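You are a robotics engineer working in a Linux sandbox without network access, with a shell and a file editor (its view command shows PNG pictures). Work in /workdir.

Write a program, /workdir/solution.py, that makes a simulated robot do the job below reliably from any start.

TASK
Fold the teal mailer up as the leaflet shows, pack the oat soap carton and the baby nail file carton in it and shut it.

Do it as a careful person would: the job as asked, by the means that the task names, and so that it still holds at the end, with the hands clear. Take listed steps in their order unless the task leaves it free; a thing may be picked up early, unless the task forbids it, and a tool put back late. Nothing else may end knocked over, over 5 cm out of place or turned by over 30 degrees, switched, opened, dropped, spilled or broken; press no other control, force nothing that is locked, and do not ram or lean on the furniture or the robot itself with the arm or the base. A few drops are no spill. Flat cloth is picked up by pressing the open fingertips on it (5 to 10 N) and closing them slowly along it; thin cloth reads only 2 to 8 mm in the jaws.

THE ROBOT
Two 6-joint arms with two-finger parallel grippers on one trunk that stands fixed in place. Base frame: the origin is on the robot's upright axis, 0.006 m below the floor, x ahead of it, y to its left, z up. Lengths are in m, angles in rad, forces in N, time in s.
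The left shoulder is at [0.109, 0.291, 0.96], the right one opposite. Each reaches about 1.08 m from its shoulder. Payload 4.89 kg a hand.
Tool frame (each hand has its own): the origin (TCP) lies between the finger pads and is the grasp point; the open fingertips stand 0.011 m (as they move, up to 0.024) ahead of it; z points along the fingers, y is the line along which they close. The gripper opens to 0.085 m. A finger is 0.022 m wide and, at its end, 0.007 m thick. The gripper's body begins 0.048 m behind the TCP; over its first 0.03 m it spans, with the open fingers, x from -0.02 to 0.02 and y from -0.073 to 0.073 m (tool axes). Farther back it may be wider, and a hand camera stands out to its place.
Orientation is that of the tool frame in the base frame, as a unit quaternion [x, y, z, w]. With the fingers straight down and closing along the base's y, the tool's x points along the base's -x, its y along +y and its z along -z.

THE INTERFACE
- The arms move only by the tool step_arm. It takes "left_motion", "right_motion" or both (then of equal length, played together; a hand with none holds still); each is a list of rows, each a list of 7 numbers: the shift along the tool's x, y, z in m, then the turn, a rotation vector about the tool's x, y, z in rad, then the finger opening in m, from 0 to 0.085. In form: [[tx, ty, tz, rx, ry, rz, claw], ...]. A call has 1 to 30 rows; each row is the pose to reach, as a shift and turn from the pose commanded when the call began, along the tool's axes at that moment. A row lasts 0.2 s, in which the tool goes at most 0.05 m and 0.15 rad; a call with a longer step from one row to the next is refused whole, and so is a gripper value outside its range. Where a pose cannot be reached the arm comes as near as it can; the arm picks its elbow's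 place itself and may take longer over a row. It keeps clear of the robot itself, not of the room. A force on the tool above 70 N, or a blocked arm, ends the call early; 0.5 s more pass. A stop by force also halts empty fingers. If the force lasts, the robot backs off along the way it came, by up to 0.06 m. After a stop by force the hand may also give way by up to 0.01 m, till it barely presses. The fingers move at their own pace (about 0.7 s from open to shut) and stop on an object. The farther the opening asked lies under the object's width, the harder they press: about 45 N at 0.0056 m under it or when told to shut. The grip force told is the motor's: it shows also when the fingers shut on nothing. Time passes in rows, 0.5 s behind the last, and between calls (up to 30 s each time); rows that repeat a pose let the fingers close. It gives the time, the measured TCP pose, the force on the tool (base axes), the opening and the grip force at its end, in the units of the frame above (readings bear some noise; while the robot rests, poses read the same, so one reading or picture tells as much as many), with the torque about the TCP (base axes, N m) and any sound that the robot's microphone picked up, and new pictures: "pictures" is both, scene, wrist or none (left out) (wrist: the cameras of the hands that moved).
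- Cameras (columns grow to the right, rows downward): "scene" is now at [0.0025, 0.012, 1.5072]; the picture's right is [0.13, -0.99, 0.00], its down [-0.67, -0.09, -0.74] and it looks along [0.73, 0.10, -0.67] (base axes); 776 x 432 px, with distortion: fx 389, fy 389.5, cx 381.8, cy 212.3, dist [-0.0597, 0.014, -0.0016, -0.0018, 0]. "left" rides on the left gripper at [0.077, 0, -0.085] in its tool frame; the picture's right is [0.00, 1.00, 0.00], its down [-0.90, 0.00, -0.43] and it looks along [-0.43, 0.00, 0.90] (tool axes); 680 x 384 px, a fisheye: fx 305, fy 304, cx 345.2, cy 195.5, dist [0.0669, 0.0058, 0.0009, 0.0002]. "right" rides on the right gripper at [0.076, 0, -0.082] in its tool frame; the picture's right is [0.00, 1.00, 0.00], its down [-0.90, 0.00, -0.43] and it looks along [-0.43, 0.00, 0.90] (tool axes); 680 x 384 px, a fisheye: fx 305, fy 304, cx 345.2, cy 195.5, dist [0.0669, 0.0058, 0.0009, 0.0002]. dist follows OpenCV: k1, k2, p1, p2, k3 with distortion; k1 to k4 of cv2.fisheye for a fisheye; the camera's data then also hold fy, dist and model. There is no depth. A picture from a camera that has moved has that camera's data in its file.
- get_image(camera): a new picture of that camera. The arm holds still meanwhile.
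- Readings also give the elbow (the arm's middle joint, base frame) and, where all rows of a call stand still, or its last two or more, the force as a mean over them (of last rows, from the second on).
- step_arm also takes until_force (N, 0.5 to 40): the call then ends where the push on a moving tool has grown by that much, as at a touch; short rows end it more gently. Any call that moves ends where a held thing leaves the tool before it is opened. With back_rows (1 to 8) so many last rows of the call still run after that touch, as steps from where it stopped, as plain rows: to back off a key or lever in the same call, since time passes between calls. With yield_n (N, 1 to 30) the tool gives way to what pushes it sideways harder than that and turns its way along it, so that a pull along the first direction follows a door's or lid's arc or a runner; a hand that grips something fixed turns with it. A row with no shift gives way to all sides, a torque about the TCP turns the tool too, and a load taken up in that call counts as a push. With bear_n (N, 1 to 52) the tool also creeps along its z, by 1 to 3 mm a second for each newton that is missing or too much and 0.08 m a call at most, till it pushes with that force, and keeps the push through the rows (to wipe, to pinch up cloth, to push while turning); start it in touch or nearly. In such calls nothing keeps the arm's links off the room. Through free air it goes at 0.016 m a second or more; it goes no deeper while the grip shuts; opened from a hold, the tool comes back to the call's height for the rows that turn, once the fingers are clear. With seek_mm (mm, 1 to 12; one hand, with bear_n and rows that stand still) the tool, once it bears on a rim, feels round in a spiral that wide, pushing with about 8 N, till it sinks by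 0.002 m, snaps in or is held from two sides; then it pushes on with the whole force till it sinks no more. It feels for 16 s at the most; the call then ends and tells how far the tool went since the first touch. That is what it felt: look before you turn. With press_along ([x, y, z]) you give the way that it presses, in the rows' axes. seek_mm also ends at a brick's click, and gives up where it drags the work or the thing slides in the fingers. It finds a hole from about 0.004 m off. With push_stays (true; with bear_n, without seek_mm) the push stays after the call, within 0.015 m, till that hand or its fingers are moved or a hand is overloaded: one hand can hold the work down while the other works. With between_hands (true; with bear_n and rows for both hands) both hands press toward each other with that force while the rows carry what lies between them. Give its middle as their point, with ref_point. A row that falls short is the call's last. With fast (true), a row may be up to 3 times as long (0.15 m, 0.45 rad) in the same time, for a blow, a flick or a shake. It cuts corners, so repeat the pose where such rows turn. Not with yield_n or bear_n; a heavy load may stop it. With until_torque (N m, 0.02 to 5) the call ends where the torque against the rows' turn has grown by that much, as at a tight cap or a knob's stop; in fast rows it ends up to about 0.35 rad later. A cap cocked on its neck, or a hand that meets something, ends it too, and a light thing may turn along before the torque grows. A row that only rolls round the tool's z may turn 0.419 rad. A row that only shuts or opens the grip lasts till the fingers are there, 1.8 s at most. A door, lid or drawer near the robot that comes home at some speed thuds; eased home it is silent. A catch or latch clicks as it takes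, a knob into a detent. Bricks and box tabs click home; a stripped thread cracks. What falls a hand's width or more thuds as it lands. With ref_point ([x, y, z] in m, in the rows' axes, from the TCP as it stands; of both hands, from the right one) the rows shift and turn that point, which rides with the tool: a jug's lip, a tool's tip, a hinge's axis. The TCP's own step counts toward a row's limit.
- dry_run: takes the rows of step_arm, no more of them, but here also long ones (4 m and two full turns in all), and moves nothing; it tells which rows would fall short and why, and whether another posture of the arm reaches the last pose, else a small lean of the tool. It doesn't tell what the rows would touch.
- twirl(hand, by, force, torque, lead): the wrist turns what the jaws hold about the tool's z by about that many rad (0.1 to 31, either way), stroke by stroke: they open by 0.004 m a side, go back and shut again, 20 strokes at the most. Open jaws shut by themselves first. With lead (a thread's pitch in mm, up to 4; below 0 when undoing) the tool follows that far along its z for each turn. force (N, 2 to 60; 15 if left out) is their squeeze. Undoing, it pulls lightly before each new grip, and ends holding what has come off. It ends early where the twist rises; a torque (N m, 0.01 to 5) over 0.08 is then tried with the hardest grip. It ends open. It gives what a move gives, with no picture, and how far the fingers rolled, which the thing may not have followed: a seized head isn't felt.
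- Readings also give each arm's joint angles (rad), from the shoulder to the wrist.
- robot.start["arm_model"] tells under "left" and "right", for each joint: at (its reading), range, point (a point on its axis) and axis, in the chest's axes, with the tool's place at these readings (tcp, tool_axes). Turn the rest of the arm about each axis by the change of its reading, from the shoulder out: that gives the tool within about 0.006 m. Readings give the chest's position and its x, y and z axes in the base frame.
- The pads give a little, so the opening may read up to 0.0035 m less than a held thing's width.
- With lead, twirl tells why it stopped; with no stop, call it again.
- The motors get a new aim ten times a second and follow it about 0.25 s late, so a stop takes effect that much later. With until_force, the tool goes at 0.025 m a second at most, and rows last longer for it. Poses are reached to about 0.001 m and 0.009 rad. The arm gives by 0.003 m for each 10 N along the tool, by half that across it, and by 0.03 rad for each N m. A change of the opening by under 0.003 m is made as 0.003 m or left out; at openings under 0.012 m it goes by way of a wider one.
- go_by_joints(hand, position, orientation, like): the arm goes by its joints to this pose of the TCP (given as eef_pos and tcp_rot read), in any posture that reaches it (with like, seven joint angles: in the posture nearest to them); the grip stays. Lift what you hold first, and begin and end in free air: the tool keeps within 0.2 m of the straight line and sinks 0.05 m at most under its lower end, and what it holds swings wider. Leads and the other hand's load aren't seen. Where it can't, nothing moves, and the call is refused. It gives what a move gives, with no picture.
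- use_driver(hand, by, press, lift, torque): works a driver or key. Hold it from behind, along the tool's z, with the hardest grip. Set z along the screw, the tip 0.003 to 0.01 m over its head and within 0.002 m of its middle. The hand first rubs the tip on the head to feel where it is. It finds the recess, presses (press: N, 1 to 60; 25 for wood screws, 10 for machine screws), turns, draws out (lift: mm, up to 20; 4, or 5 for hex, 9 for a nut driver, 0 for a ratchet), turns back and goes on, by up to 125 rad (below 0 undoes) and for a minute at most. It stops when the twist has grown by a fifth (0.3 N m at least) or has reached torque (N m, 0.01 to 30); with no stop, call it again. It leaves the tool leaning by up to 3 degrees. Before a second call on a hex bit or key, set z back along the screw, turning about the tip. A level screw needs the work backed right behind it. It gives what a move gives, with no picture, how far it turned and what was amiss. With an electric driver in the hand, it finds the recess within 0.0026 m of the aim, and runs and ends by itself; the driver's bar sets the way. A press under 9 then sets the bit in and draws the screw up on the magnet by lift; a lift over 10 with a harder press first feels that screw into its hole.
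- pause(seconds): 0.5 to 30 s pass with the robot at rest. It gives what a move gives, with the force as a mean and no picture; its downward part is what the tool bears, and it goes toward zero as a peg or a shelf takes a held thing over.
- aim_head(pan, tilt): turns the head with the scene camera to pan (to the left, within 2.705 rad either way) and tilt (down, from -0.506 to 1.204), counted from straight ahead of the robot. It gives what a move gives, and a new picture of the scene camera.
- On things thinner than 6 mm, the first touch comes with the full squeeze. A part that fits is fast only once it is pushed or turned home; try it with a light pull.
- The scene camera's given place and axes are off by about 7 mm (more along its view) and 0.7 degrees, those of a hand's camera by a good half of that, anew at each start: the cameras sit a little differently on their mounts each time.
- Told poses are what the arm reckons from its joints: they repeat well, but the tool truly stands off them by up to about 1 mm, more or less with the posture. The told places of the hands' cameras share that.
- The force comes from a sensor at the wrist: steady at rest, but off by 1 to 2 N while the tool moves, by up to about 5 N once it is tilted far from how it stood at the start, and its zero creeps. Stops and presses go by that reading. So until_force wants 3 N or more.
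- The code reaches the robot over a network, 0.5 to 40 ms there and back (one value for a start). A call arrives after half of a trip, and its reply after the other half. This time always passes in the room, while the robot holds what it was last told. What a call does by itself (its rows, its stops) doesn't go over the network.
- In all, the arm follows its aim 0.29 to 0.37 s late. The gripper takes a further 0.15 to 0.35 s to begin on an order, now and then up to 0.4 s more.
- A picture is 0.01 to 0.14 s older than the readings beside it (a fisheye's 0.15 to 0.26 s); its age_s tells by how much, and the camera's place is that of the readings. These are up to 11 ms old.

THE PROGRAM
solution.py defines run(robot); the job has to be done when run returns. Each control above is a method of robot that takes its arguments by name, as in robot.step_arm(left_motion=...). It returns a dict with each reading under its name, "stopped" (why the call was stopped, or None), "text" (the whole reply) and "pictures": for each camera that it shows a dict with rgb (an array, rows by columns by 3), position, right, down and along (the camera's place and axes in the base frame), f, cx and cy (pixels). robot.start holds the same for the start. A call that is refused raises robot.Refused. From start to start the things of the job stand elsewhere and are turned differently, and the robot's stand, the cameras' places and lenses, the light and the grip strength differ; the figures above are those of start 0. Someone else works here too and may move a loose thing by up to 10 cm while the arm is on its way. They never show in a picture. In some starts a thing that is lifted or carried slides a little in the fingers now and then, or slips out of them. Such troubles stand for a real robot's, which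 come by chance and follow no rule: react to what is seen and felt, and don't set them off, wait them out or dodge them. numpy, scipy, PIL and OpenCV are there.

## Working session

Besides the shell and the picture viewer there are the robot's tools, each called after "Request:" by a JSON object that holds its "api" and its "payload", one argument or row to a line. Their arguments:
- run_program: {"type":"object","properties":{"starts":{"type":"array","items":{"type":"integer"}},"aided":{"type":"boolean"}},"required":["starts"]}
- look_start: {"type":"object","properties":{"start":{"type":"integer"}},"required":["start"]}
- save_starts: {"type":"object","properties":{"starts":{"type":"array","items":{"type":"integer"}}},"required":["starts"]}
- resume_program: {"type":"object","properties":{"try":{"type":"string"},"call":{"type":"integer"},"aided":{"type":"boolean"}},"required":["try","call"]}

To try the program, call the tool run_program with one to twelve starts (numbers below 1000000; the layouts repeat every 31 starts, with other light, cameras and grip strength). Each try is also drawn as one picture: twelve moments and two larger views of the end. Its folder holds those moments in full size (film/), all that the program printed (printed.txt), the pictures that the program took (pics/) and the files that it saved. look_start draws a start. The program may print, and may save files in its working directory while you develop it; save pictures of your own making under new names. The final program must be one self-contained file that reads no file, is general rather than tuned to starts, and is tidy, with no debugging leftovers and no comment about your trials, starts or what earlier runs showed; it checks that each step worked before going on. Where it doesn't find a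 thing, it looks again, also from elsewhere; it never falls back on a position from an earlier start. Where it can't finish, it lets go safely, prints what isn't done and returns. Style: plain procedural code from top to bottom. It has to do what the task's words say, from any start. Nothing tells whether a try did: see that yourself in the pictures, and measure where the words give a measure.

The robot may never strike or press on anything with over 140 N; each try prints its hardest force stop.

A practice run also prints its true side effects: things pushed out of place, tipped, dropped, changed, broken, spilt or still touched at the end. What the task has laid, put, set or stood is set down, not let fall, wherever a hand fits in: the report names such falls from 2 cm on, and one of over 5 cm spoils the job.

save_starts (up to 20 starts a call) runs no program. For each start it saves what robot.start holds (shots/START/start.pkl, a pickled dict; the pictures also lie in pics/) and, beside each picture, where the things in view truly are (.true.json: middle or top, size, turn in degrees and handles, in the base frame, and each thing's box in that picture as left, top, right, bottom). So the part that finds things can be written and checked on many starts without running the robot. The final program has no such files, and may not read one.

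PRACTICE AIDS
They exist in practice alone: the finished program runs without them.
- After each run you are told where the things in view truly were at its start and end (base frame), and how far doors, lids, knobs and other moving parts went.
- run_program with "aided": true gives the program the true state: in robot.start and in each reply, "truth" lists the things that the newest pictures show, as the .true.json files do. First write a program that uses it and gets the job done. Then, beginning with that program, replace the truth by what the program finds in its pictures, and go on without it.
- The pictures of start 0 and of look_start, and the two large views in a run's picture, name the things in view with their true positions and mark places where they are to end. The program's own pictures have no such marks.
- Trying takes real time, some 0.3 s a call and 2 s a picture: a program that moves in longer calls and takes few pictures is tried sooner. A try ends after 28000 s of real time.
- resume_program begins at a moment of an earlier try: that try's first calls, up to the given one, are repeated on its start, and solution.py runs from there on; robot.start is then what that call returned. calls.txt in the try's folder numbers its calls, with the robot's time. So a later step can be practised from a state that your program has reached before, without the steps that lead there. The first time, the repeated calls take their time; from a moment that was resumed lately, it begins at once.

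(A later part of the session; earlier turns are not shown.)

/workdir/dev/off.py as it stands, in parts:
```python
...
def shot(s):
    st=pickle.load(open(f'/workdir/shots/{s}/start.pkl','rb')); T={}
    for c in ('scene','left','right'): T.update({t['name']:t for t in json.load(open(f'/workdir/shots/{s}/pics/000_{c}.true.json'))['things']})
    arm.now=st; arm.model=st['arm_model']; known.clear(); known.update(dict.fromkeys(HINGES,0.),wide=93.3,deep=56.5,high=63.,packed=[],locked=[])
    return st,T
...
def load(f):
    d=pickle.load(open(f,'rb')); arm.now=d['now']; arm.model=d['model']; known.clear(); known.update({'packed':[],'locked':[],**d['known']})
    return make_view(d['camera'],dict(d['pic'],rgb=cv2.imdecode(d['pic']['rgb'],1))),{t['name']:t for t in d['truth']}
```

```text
truly, at the start (base frame, m): teal mailer middle [0.665, 0.049, 0.735], turned -56.0 degrees; oat soap carton middle [0.664, -0.276, 0.747], turned -36.0 degrees; teal mailer inside top [0.668, 0.051, 0.736], turned -56.0 degrees; baby nail file carton middle [0.74, -0.332, 0.746], turned -36.0 degrees; teal mailer left wall top middle [0.576, 0.182, 0.735], turned to -0.0 degrees (shut 90.0, open 0.0); teal mailer left inner wall middle [0.557, 0.21, 0.735], turned to -0.0 degrees (shut 90.0, open 0.0); teal mailer left outer wall middle [0.595, 0.153, 0.735], turned to -0.0 degrees (shut 90.0, open 0.0); teal mailer left front ear middle [0.529, 0.096, 0.735], turned to -0.0 degrees (shut 90.0, open 0.0); gift tray middle [0.702, -0.304, 0.738], turned -36.0 degrees; teal mailer left back ear middle [0.673, 0.193, 0.735], turned to 0.0 degrees (shut 90.0, open 0.0); teal mailer right front ear middle [0.657, -0.095, 0.735], turned to -0.0 degrees (shut 90.0, open 0.0); teal mailer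 front wall middle [0.592, 0.0, 0.735], turned to -0.0 degrees (shut 90.0, open 0.0); teal mailer back wall middle [0.738, 0.098, 0.735], turned to -0.0 degrees (shut 90.0, open 0.0); teal mailer left lid wing middle [0.752, 0.233, 0.735], turned to 0.0 degrees (shut 90.0, open 0.0); teal mailer right inner wall middle [0.773, -0.113, 0.735], turned to -0.0 degrees (shut 90.0, open 0.0); teal mailer right wall top middle [0.754, -0.084, 0.735], turned to -0.0 degrees (shut 90.0, open 0.0)
truly, at the end (base frame, m): teal mailer middle [0.651, 0.079, 0.735], turned -93.0 degrees; teal mailer right wall top middle [0.645, -0.011, 0.798], turned to 83.6 degrees (shut 90.0, open 0.0); teal mailer left wall top middle [0.656, 0.169, 0.798], turned to 83.3 degrees (shut 90.0, open 0.0); teal mailer right outer wall middle [0.645, -0.014, 0.766], turned to 89.6 degrees (shut 90.0, open 0.0); teal mailer left outer wall middle [0.656, 0.172, 0.766], turned to 89.6 degrees (shut 90.0, open 0.0); teal mailer right lid wing middle [0.647, -0.004, 0.772], turned to 87.9 degrees (shut 90.0, open 0.0); teal mailer right inner wall middle [0.645, -0.008, 0.767], turned to 96.8 degrees (shut 90.0, open 0.0); teal mailer left inner wall middle [0.656, 0.165, 0.767], turned to 96.0 degrees (shut 90.0, open 0.0); gift tray middle [0.696, -0.221, 0.738], turned -37.0 degrees; teal mailer lid middle [0.651, 0.079, 0.795], turned to 91.3 degrees (shut 90.0, open 0.0); teal mailer front wall middle [0.594, 0.082, 0.766], turned to 89.3 degrees (shut 90.0, open 0.0)
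truly, parts that move: teal mailer left wall top turns from 90 (shut) to 0 (open) degrees: -0 at the start, -0.1 to 84.7 on the way, 83.3 at the end; teal mailer left inner wall turns from 90 (shut) to 0 (open) degrees: -0 at the start, -0 to 140.6 on the way, 96 at the end; teal mailer left outer wall turns from 90 (shut) to 0 (open) degrees: -0 at the start, -0 to 90.6 on the way, 89.6 at the end; teal mailer left front ear turns from 90 (shut) to 0 (open) degrees: -0 at the start, -0 to 143.9 on the way, 89.5 at the end; teal mailer left back ear turns from 90 (shut) to 0 (open) degrees: 0 at the start, 0 to 142.6 on the way, 89.5 at the end; teal mailer right front ear turns from 90 (shut) to 0 (open) degrees: -0 at the start, -0 to 142.2 on the way, 89.5 at the end; teal mailer front wall turns from 90 (shut) to 0 (open) degrees: -0 at the start, -0 to 129.3 on the way, 89.3 at the end; teal mailer back wall turns from 90 (shut) to 0 (open) degrees: -0 at the start, -0 to 127.8 on the way, 91.1 at the end
The mailer is folded, packed and shut.

start 212: the program ran to its end; ended at 658 s after 363 calls; force stops 0; side effects: none; picture: runs/078_start212/film.png
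truly, at the start (base frame, m): teal mailer middle [0.789, 0.115, 0.733], turned -43.0 degrees; oat soap carton middle [0.848, -0.158, 0.746], turned -69.0 degrees; teal mailer inside top [0.792, 0.118, 0.734], turned -43.0 degrees; baby nail file carton middle [0.885, -0.253, 0.744], turned -69.0 degrees; teal mailer left inner wall middle [0.647, 0.247, 0.733], turned to -0.0 degrees (shut 90.0, open 0.0); teal mailer left wall top middle [0.672, 0.223, 0.733], turned to -0.0 degrees (shut 90.0, open 0.0); teal mailer left outer wall middle [0.698, 0.2, 0.733], turned to 0.0 degrees (shut 90.0, open 0.0); teal mailer left front ear middle [0.646, 0.129, 0.733], turned to -0.0 degrees (shut 90.0, open 0.0); gift tray middle [0.866, -0.206, 0.736], turned -69.0 degrees; teal mailer left back ear middle [0.764, 0.256, 0.733], turned to 0.0 degrees (shut 90.0, open 0.0); teal mailer left lid wing middle [0.831, 0.314, 0.733], turned to 0.0 degrees (shut 90.0, open 0.0); teal mailer front wall middle [0.73, 0.05, 0.733], turned to -0.0 degrees (shut 90.0, open 0.0); teal mailer right front ear middle [0.815, -0.027, 0.733], turned to -0.0 degrees (shut 90.0, open 0.0); teal mailer back wall middle [0.849, 0.179, 0.733], turned to -0.0 degrees (shut 90.0, open 0.0); teal mailer lid middle [0.908, 0.243, 0.733], turned to -0.0 degrees (shut 90.0, open 0.0)
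truly, at the end (base frame, m): teal mailer middle [0.742, 0.152, 0.733], turned -80.0 degrees; teal mailer right wall top middle [0.757, 0.063, 0.796], turned to 82.6 degrees (shut 90.0, open 0.0); teal mailer left wall top middle [0.727, 0.24, 0.796], turned to 78.8 degrees (shut 90.0, open 0.0); teal mailer right outer wall middle [0.758, 0.059, 0.764], turned to 89.7 degrees (shut 90.0, open 0.0); teal mailer left outer wall middle [0.726, 0.244, 0.764], turned to 89.7 degrees (shut 90.0, open 0.0); teal mailer right lid wing middle [0.757, 0.07, 0.77], turned to 87.9 degrees (shut 90.0, open 0.0); teal mailer right inner wall middle [0.757, 0.066, 0.766], turned to 97.8 degrees (shut 90.0, open 0.0); teal mailer left inner wall middle [0.727, 0.237, 0.766], turned to 100.4 degrees (shut 90.0, open 0.0); teal mailer lid middle [0.742, 0.152, 0.793], turned to 91.2 degrees (shut 90.0, open 0.0); teal mailer front wall middle [0.686, 0.142, 0.764], turned to 89.2 degrees (shut 90.0, open 0.0); gift tray middle [0.866, -0.206, 0.736], turned -69.0 degrees
truly, parts that move: teal mailer left inner wall turns from 90 (shut) to 0 (open) degrees: -0 at the start, -0 to 140.2 on the way, 100.4 at the end; teal mailer left wall top turns from 90 (shut) to 0 (open) degrees: -0 at the start, -0.2 to 80.6 on the way, 78.8 at the end; teal mailer left outer wall turns from 90 (shut) to 0 (open) degrees: 0 at the start, 0 to 90.5 on the way, 89.7 at the end; teal mailer left front ear turns from 90 (shut) to 0 (open) degrees: -0 at the start, -0 to 139.9 on the way, 89.5 at the end; teal mailer left back ear turns from 90 (shut) to 0 (open) degrees: 0 at the start, 0 to 144.3 on the way, 89.5 at the end; teal mailer left lid wing turns from 90 (shut) to 0 (open) degrees: 0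 at the start, 0 to 94.5 on the way, 89 at the end; teal mailer front wall turns from 90 (shut) to 0 (open) degrees: -0 at the start, -0 to 132.4 on the way, 89.2 at the end; teal mailer right front ear turns from 90 (shut) to 0 (open) degrees: -0 at the start, -0 to 141.9 on the way, 89.5 at the end
The mailer is folded, packed and shut.

start 213: the program ran to its end; ended at 688 s after 385 calls; force stops 0; side effects: none; picture: runs/078_start213/film.png
truly, at the start (base frame, m): teal mailer middle [0.792, 0.249, 0.749], turned -49.0 degrees; oat soap carton middle [1.019, -0.081, 0.763], turned 109.0 degrees; teal mailer inside top [0.795, 0.251, 0.751], turned -49.0 degrees; baby nail file carton middle [0.989, 0.006, 0.761], turned 109.0 degrees; teal mailer left front ear middle [0.651, 0.278, 0.749], turned to -0.0 degrees (shut 90.0, open 0.0); teal mailer left inner wall middle [0.664, 0.395, 0.749], turned to -0.0 degrees (shut 90.0, open 0.0); teal mailer left wall top middle [0.687, 0.369, 0.749], turned to -0.0 degrees (shut 90.0, open 0.0); teal mailer left outer wall middle [0.71, 0.343, 0.749], turned to 0.0 degrees (shut 90.0, open 0.0); teal mailer front wall middle [0.726, 0.191, 0.749], turned to -0.0 degrees (shut 90.0, open 0.0); teal mailer left back ear middle [0.781, 0.392, 0.749], turned to 0.0 degrees (shut 90.0, open 0.0); teal mailer back wall middle [0.858, 0.307, 0.749], turned to -0.0 degrees (shut 90.0, open 0.0); teal mailer right front ear middle [0.802, 0.105, 0.749], turned to -0.0 degrees (shut 90.0, open 0.0); teal mailer left lid wing middle [0.854, 0.443, 0.749], turned to 0.0 degrees (shut 90.0, open 0.0); teal mailer right outer wall middle [0.874, 0.155, 0.749], turned to 0.0 degrees (shut 90.0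, open 0.0)
truly, at the end (base frame, m): teal mailer middle [0.787, 0.193, 0.749], turned -76.0 degrees; teal mailer right wall top middle [0.809, 0.106, 0.812], turned to 85.8 degrees (shut 90.0, open 0.0); teal mailer left wall top middle [0.764, 0.28, 0.812], turned to 93.5 degrees (shut 90.0, open 0.0); teal mailer right outer wall middle [0.81, 0.102, 0.781], turned to 89.6 degrees (shut 90.0, open 0.0); teal mailer left outer wall middle [0.763, 0.283, 0.781], turned to 89.6 degrees (shut 90.0, open 0.0); teal mailer right lid wing middle [0.808, 0.113, 0.787], turned to 87.9 degrees (shut 90.0, open 0.0); teal mailer right inner wall middle [0.808, 0.109, 0.782], turned to 94.6 degrees (shut 90.0, open 0.0); teal mailer left inner wall middle [0.765, 0.277, 0.781], turned to 85.9 degrees (shut 90.0, open 0.0); teal mailer lid middle [0.787, 0.193, 0.81], turned to 91.2 degrees (shut 90.0, open 0.0); teal mailer front wall middle [0.732, 0.179, 0.78], turned to 89.3 degrees (shut 90.0, open 0.0); gift tray middle [1.004, -0.038, 0.752], turned 109.0 degrees
truly, parts that move: teal mailer left front ear turns from 90 (shut) to 0 (open) degrees: -0 at the start, -0 to 143.6 on the way, 89.5 at the end; teal mailer left inner wall turns from 90 (shut) to 0 (open) degrees: -0 at the start, -0 to 140.5 on the way, 85.9 at the end; teal mailer left wall top turns from 90 (shut) to 0 (open) degrees: -0 at the start, -0.3 to 95 on the way, 93.5 at the end; teal mailer left outer wall turns from 90 (shut) to 0 (open) degrees: 0 at the start, 0 to 90.5 on the way, 89.6 at the end; teal mailer front wall turns from 90 (shut) to 0 (open) degrees: -0 at the start, -0 to 127.2 on the way, 89.3 at the end; teal mailer left back ear turns from 90 (shut) to 0 (open) degrees: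 0 at the start, 0 to 142.9 on the way, 89.5 at the end; teal mailer back wall turns from 90 (shut) to 0 (open) degrees: -0 at the start, -0.1 to 125 on the way, 91.1 at the end; teal mailer right front ear turns from 90 (shut) to 0 (open) degrees: -0 at the start, -0 to 139.5 on the way, 89.5 at the end
The mailer is folded, packed and shut.
```

```bash
cd /workdir; cp solution.py dev/good078.py; ls runs/078_start210/film runs/078_start202/film; ls runs/078_start210/pics | grep png | tr '\n' ' '; grep get_image runs/078_start210/calls.txt | awk '{printf "%s:%s ",$1,$2}'
```

```text
runs/078_start202/film:
00_0s.png
01_48s.png
02_86s.png
03_129s.png
04_191s.png
05_267s.png
06_370s.png
07_446s.png
08_498s.png
09_576s.png
10_635s.png
11_689s.png

runs/078_start210/film:
00_0s.png
01_47s.png
02_84s.png
03_123s.png
04_178s.png
05_241s.png
06_367s.png
07_435s.png
08_521s.png
09_570s.png
10_628s.png
11_680s.png
000_left.png 000_right.png 000_scene.png 002_scene.png 005_left.png 006_right.png 014_scene.png 017_left.png 018_right.png 020_left.png 021_right.png 024_left.png 025_right.png 027_left.png 028_right.png 033_left.png 034_scene.png 048_left.png 049_scene.png 056_left.png 057_scene.png 062_scene.png 063_left.png 064_right.png 066_scene.png 067_left.png 068_right.png 071_scene.png 072_left.png 073_right.png 084_scene.png 085_left.png 086_right.png 091_right.png 092_scene.png 098_scene.png 099_left.png 100_right.png 106_scene.png 107_left.png 108_right.png 114_scene.png 115_left.png 116_right.png 125_left.png 126_scene.png 132_scene.png 133_left.png 134_right.png 140_scene.png 141_left.png 142_right.png 154_left.png 155_scene.png 160_left.png 161_scene.png 208_scene.png 209_left.png 210_right.png 214_right.png 215_scene.png 226_right.png 227_scene.png 232_right.png 233_scene.png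 238_right.png 239_scene.png 271_scene.png 272_left.png 273_right.png 275_right.png 277_right.png 279_right.png 281_right.png 283_right.png 285_right.png 300_left.png 301_scene.png 302_right.png 307_right.png 310_right.png 312_right.png 314_right.png 316_right.png 333_left.png 334_scene.png 335_right.png 340_right.png 343_scene.png 344_left.png 345_right.png 347_left.png 348_scene.png 352_right.png 353_scene.png 359_left.png 360_scene.png 362_left.png 363_scene.png 370_left.png 371_scene.png 376_right.png 377_scene.png 378_left.png 397_scene.png 398_left.png 399_right.png 2:3.1 4:8.9 5:9.0 11:26.8 13:32.4 14:32.4 16:36.0 17:36.0 19:38.4 20:38.4 22:40.6 23:40.6 27:50.5 28:50.6 39:70.2 40:70.3 46:79.2 47:79.3 51:87.8 52:87.8 53:87.9 55:92.5 56:92.5 57:92.6 59:99.5 60:99.5 61:99.6 69:123.0 70:123.0 71:123.1 75:131.6 76:131.7 81:149.5 82:149.5 83:149.6 88:163.9 89:163.9 90:163.9 95:178.3 96:178.3 97:178.4 105:193.9 106:194.0 111:208.9 112:208.9 113:208.9 118:223.1 119:223.1 120:223.2 131:240.6 132:240.6 137:252.7 138:252.8 180:340.8 181:340.8 182:340.9 186:348.9 187:348.9 198:366.9 199:366.9 204:379.1 205:379.2 210:391.7 211:391.8 241:444.2 242:444.3 243:444.3 245:447.3 247:448.9 249:450.3 251:453.1 253:454.8 255:458.1 269:493.0 270:493.0 271:493.3 276:503.4 279:508.4 281:511.1 283:512.8 285:516.2 300:552.9 301:553.0 302:553.4 307:563.3 310:567.5 311:567.5 312:567.5 314:570.4 315:570.5 319:581.3 320:581.3 326:602.2 327:602.2 329:605.9 330:605.9 337:627.5 338:627.5 343:638.7 344:638.7 345:639.1 363:677.5 364:677.5 365:677.6 
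```

View /workdir/runs/078_start210/film.png

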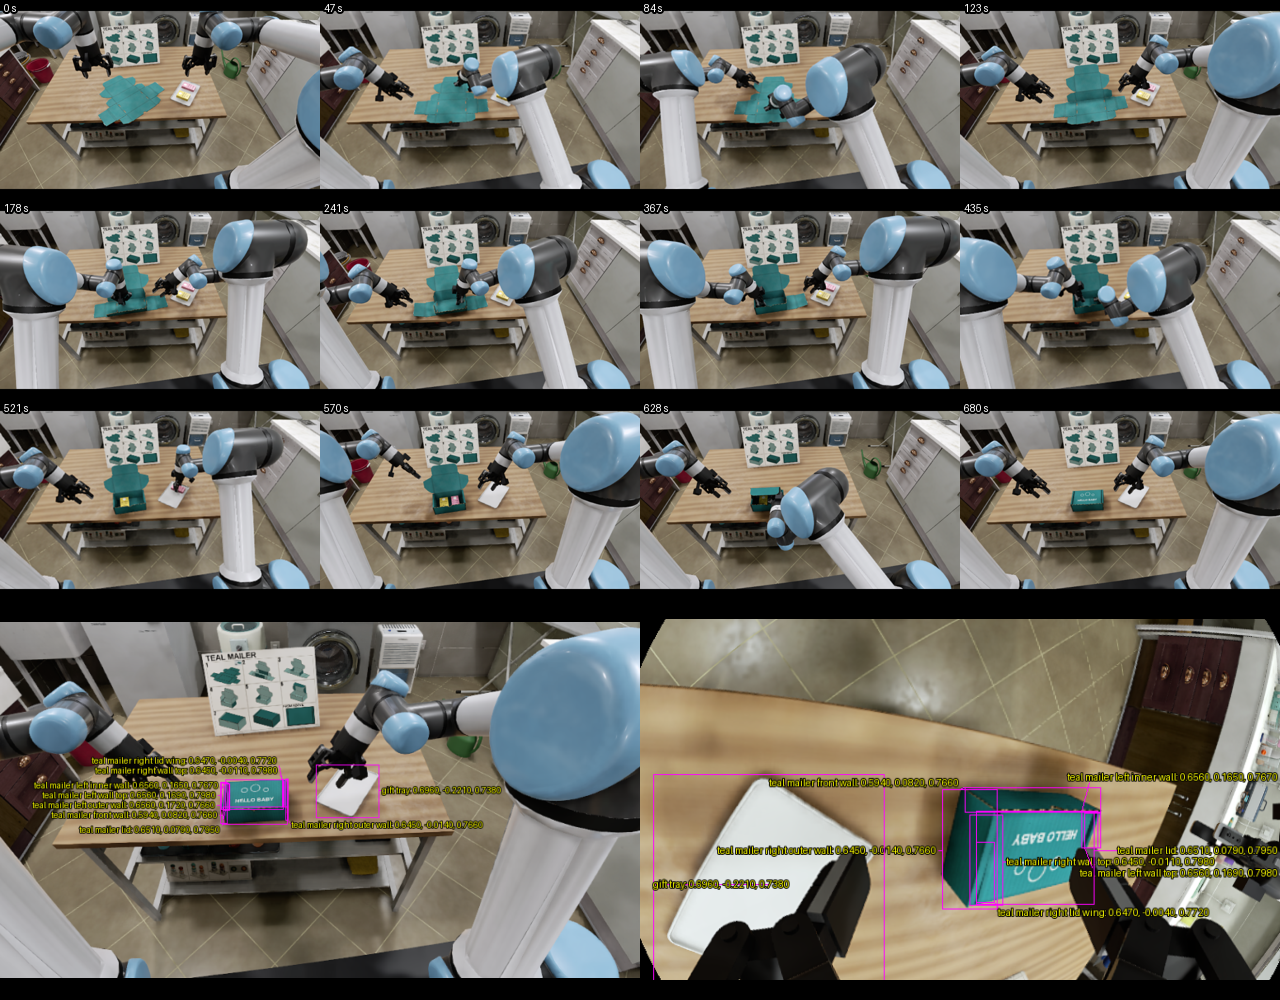

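```bash
cd /workdir; cat > pv.py <<'E'
import sys,glob
from PIL import Image
r=sys.argv[1]; fs=[glob.glob(f'runs/{r}/pics/{int(n):03d}_*.png')[0] for n in sys.argv[2:]]
c=Image.new('RGB',(1360,384*((len(fs)+1)//2)))
for i,f in enumerate(fs):
    a=Image.open(f)
    if 'scene' in f: a=a.crop((218,110,558,302)).resize((680,384),Image.BICUBIC)
    c.paste(a,(680*(i%2),384*(i//2)))
c.save('a.png')
E
python3 pv.py 078_start210 283 285 301 302; sed -n 254,276p runs/078_start210/calls.txt | tr '\n' ';'
```

```text
254 458.1 s step_arm;255 458.1 s get_image;256 461.3 s step_arm;257 464.0 s step_arm;258 466.7 s step_arm;259 469.4 s step_arm;260 472.1 s step_arm;261 474.8 s step_arm;262 477.5 s step_arm;263 480.2 s step_arm;264 482.7 s step_arm;265 485.2 s step_arm;266 487.7 s step_arm;267 490.2 s step_arm;268 492.9 s step_arm;269 493.0 s get_image;270 493.0 s get_image;271 493.3 s get_image;272 496.2 s step_arm;273 499.2 s step_arm;274 501.5 s step_arm;275 503.4 s step_arm;276 503.4 s get_image;
```

View /workdir/a.png

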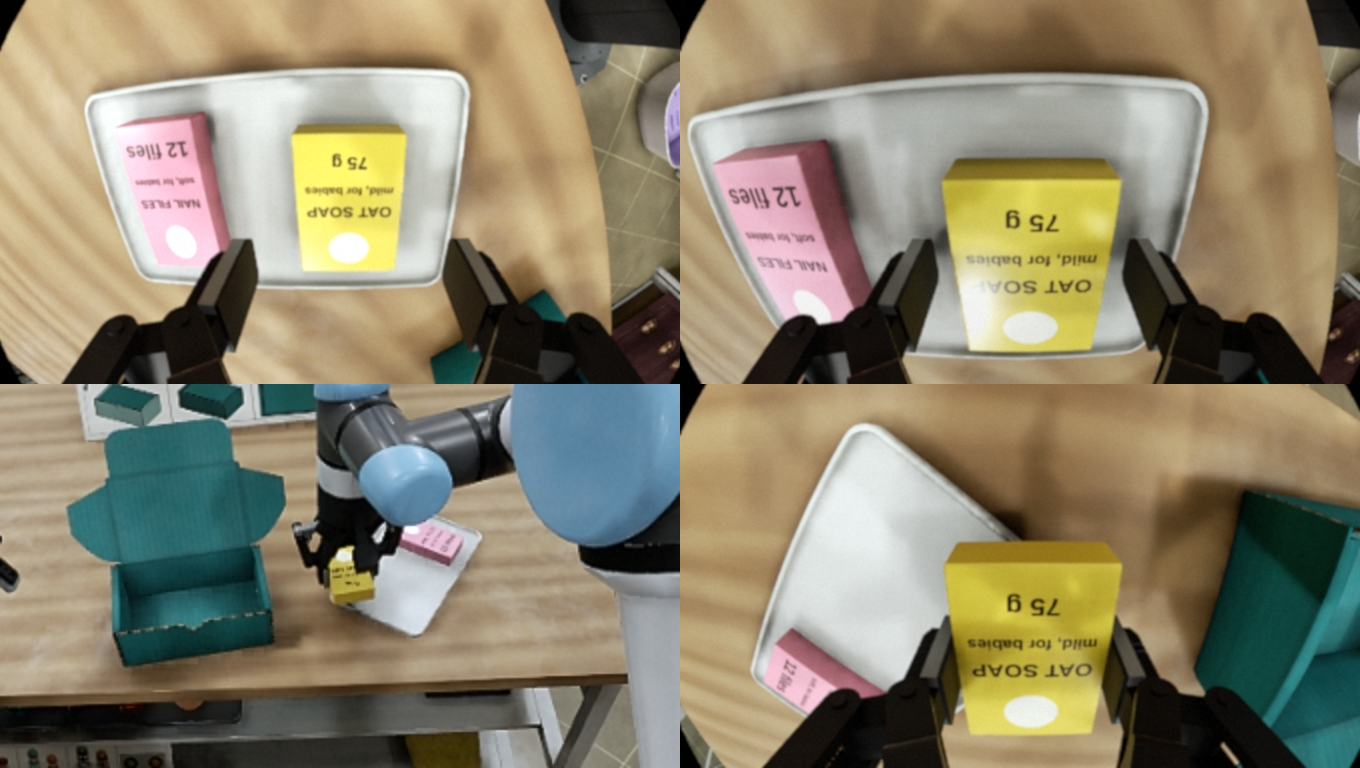

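```bash
cd /workdir; python3 pv.py 078_start210 227 232 233 239 238 271
```

```text
(no output)
```

View /workdir/a.png

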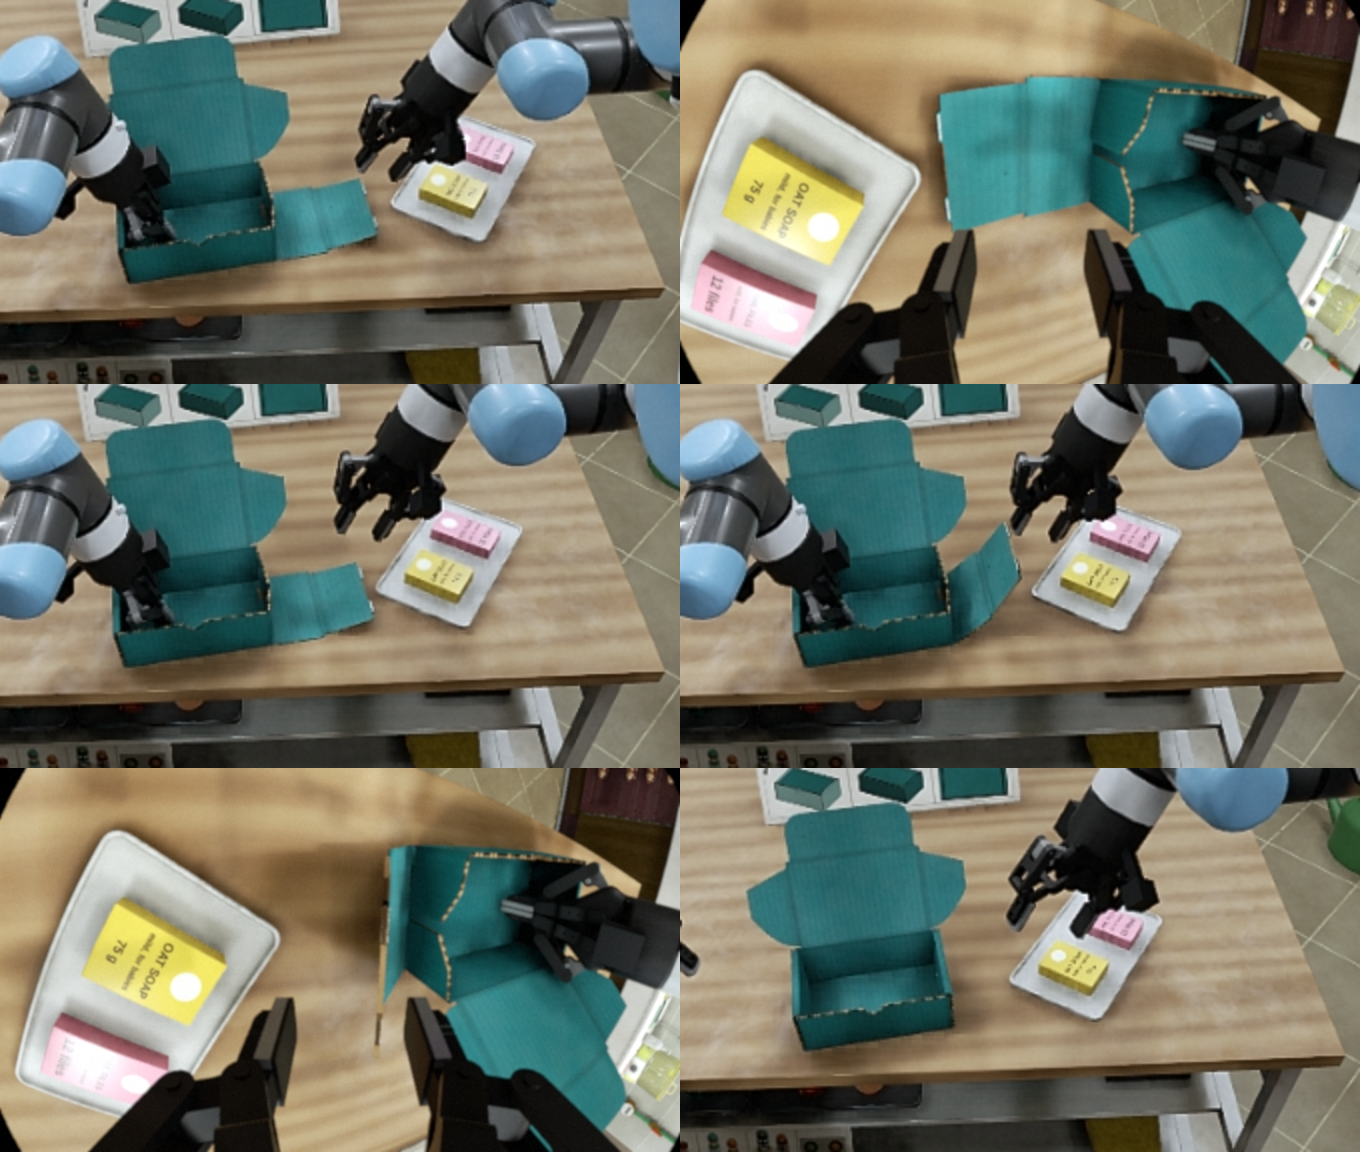

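```bash
cd /workdir; grep -n "def find_tray" -A32 dev/main.py; cat > t12.py <<'E'
from lay import *
import json
def pic(r,n):
    f=glob.glob(f'runs/{r}/pics/{n:03d}_*.png')[0]; j=json.load(open(f[:-3]+'json')); j['rgb']=cv2.imread(f)[:,:,::-1].copy(); return j
if __name__=='__main__':
    st,T=shot(24); print(T['gift tray']); print({k:v for k,v in pic('078_start210',14).items() if k!='rgb'})
E
python3 t12.py
```

```text
376:def find_tray(view, edge):
377-    """The corners of the white tray, an oblong that is bluer than the wood all round it, or None."""
378-    x, y = np.meshgrid(np.arange(350., 1300, 4), np.arange(-900., 900, 4), indexing='ij')
379-    colours = top_view(view, x, y, known['z'] + 5)
380-    blue = colours[..., 2] - colours[..., :2].mean(-1)
381-    inward = (x - edge[0][0]) * edge[1][0] + (y - edge[0][1]) * edge[1][1]
382-    wood = (inward > 0) & (np.hypot(x - known['x'], y - known['y']) < 400)
383-    light = colours[..., 2] > np.nanmedian(colours[..., 2][wood]) - .3
384-    blue = np.float32(np.where(light & (inward > 0), np.clip(blue - np.nanmedian(blue[wood]), -.05, .3), 0))
385-    i, j = 4 * np.mgrid[-40:41, -40:41]
386-    trays = []
387-    for angle in range(0, 180, 5):
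388-        u, v = i * cosd(angle) + j * sind(angle), j * cosd(angle) - i * sind(angle)
389-        steps = []
390-        for out, along, half in ((u - 105, v, 70), (-u - 105, v, 70), (v - 70, u, 105), (-v - 70, u, 105)):
391-            inner, outer = ((abs(out + offset) < 9) & (abs(along) < half) for offset in (12, -15))
392-            steps.append(cv2.filter2D(blue, -1, inner / inner.sum() - outer / outer.sum()))
393-        contrast = (np.min(steps, 0) * np.mean(np.maximum(steps, 0), 0)) * (inward > 60) * (inward < 520)
394-        best = np.unravel_index(contrast.argmax(), x.shape)
395-        trays.append((contrast[best], (x[best], y[best]), angle))
396-    contrast, middle, angle = max(trays)
397-    return cv2.boxPoints((middle, (215, 145), angle)) if contrast > .04 ** 2 else None
398-
399-
400-# ---------------------------------------------------------------- finding the cartons in pictures
401-
402-def carton_tint(view, name):
403-    """How strongly each pixel shows this carton's colour: yellow for the soap, pink for the nail files."""
404-    red, green, blue = np.moveaxis(np.log(cv2.GaussianBlur(np.float32(view['rgb']), (0, 0), .8) + 30), -1, 0)
405-    return np.maximum(green - blue - abs(red - green) if name == SOAP else red + 1.5 * blue - 2.5 * green, -.3)
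406-
407-
408-def carton_corners(carton):
{'name': 'gift tray', 'centre': [0.702, -0.304, 0.738], 'size': [0.217, 0.135, 0.009], 'yaw': -36.0, 'tilt': 0, 'foot_top_z': [0.733, 0.742], 'box': [295, 37, 492, 236]}
{'position': [-0.0026, -0.0117, 1.4987], 'right': [-0.1386, -0.9903, 0.0], 'down': [-0.7363, 0.103, -0.6687], 'along': [0.6623, -0.0927, -0.7435], 'f': 382.0, 'cx': 381.8, 'cy': 212.3, 'fy': 382.5, 'dist': [-0.0597, 0.014, -0.0016, -0.0018, 0], 'model': 'radial', 'age_s': 0.036}
```

```bash
cd /workdir && ls && wc -l src/*.py && ls runs | tail -30
```

```text
__pycache__
a.png
a.py
build.sh
dev
full.py
geo.py
last.sh
lay.py
lg.py
m0.png
m1.png
mont.py
pics
pv.py
res.sh
runs
shots
solution.py
src
start0
sub.py
t1.py
t10.py
t11.py
t12.py
t2.py
t3.py
t4.py
t5.py
t6.py
t7.py
t8.py
t9.py
tab.py
top.py
top2.py
tt.py
vw.py
  128 src/10_model.py
   90 src/20_camera.py
  181 src/30_fit.py
   70 src/35_cartons.py
  199 src/40_motion.py
  148 src/50_place.py
  281 src/60_fold.py
  240 src/70_pack.py
  163 src/80_lid.py
   29 src/90_run.py
 1529 total
073_start154
073_start157
073_start159
073_start160
073_start164
073_start166
073_start172
074_start157
074_start160
074_start164
074_start175
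074_start180
074_start186
074_start190
074_start194
075_start103
076_start175
077_start175
078_start200
078_start201
078_start202
078_start203
078_start204
078_start205
078_start207
078_start208
078_start209
078_start210
078_start212
078_start213
```

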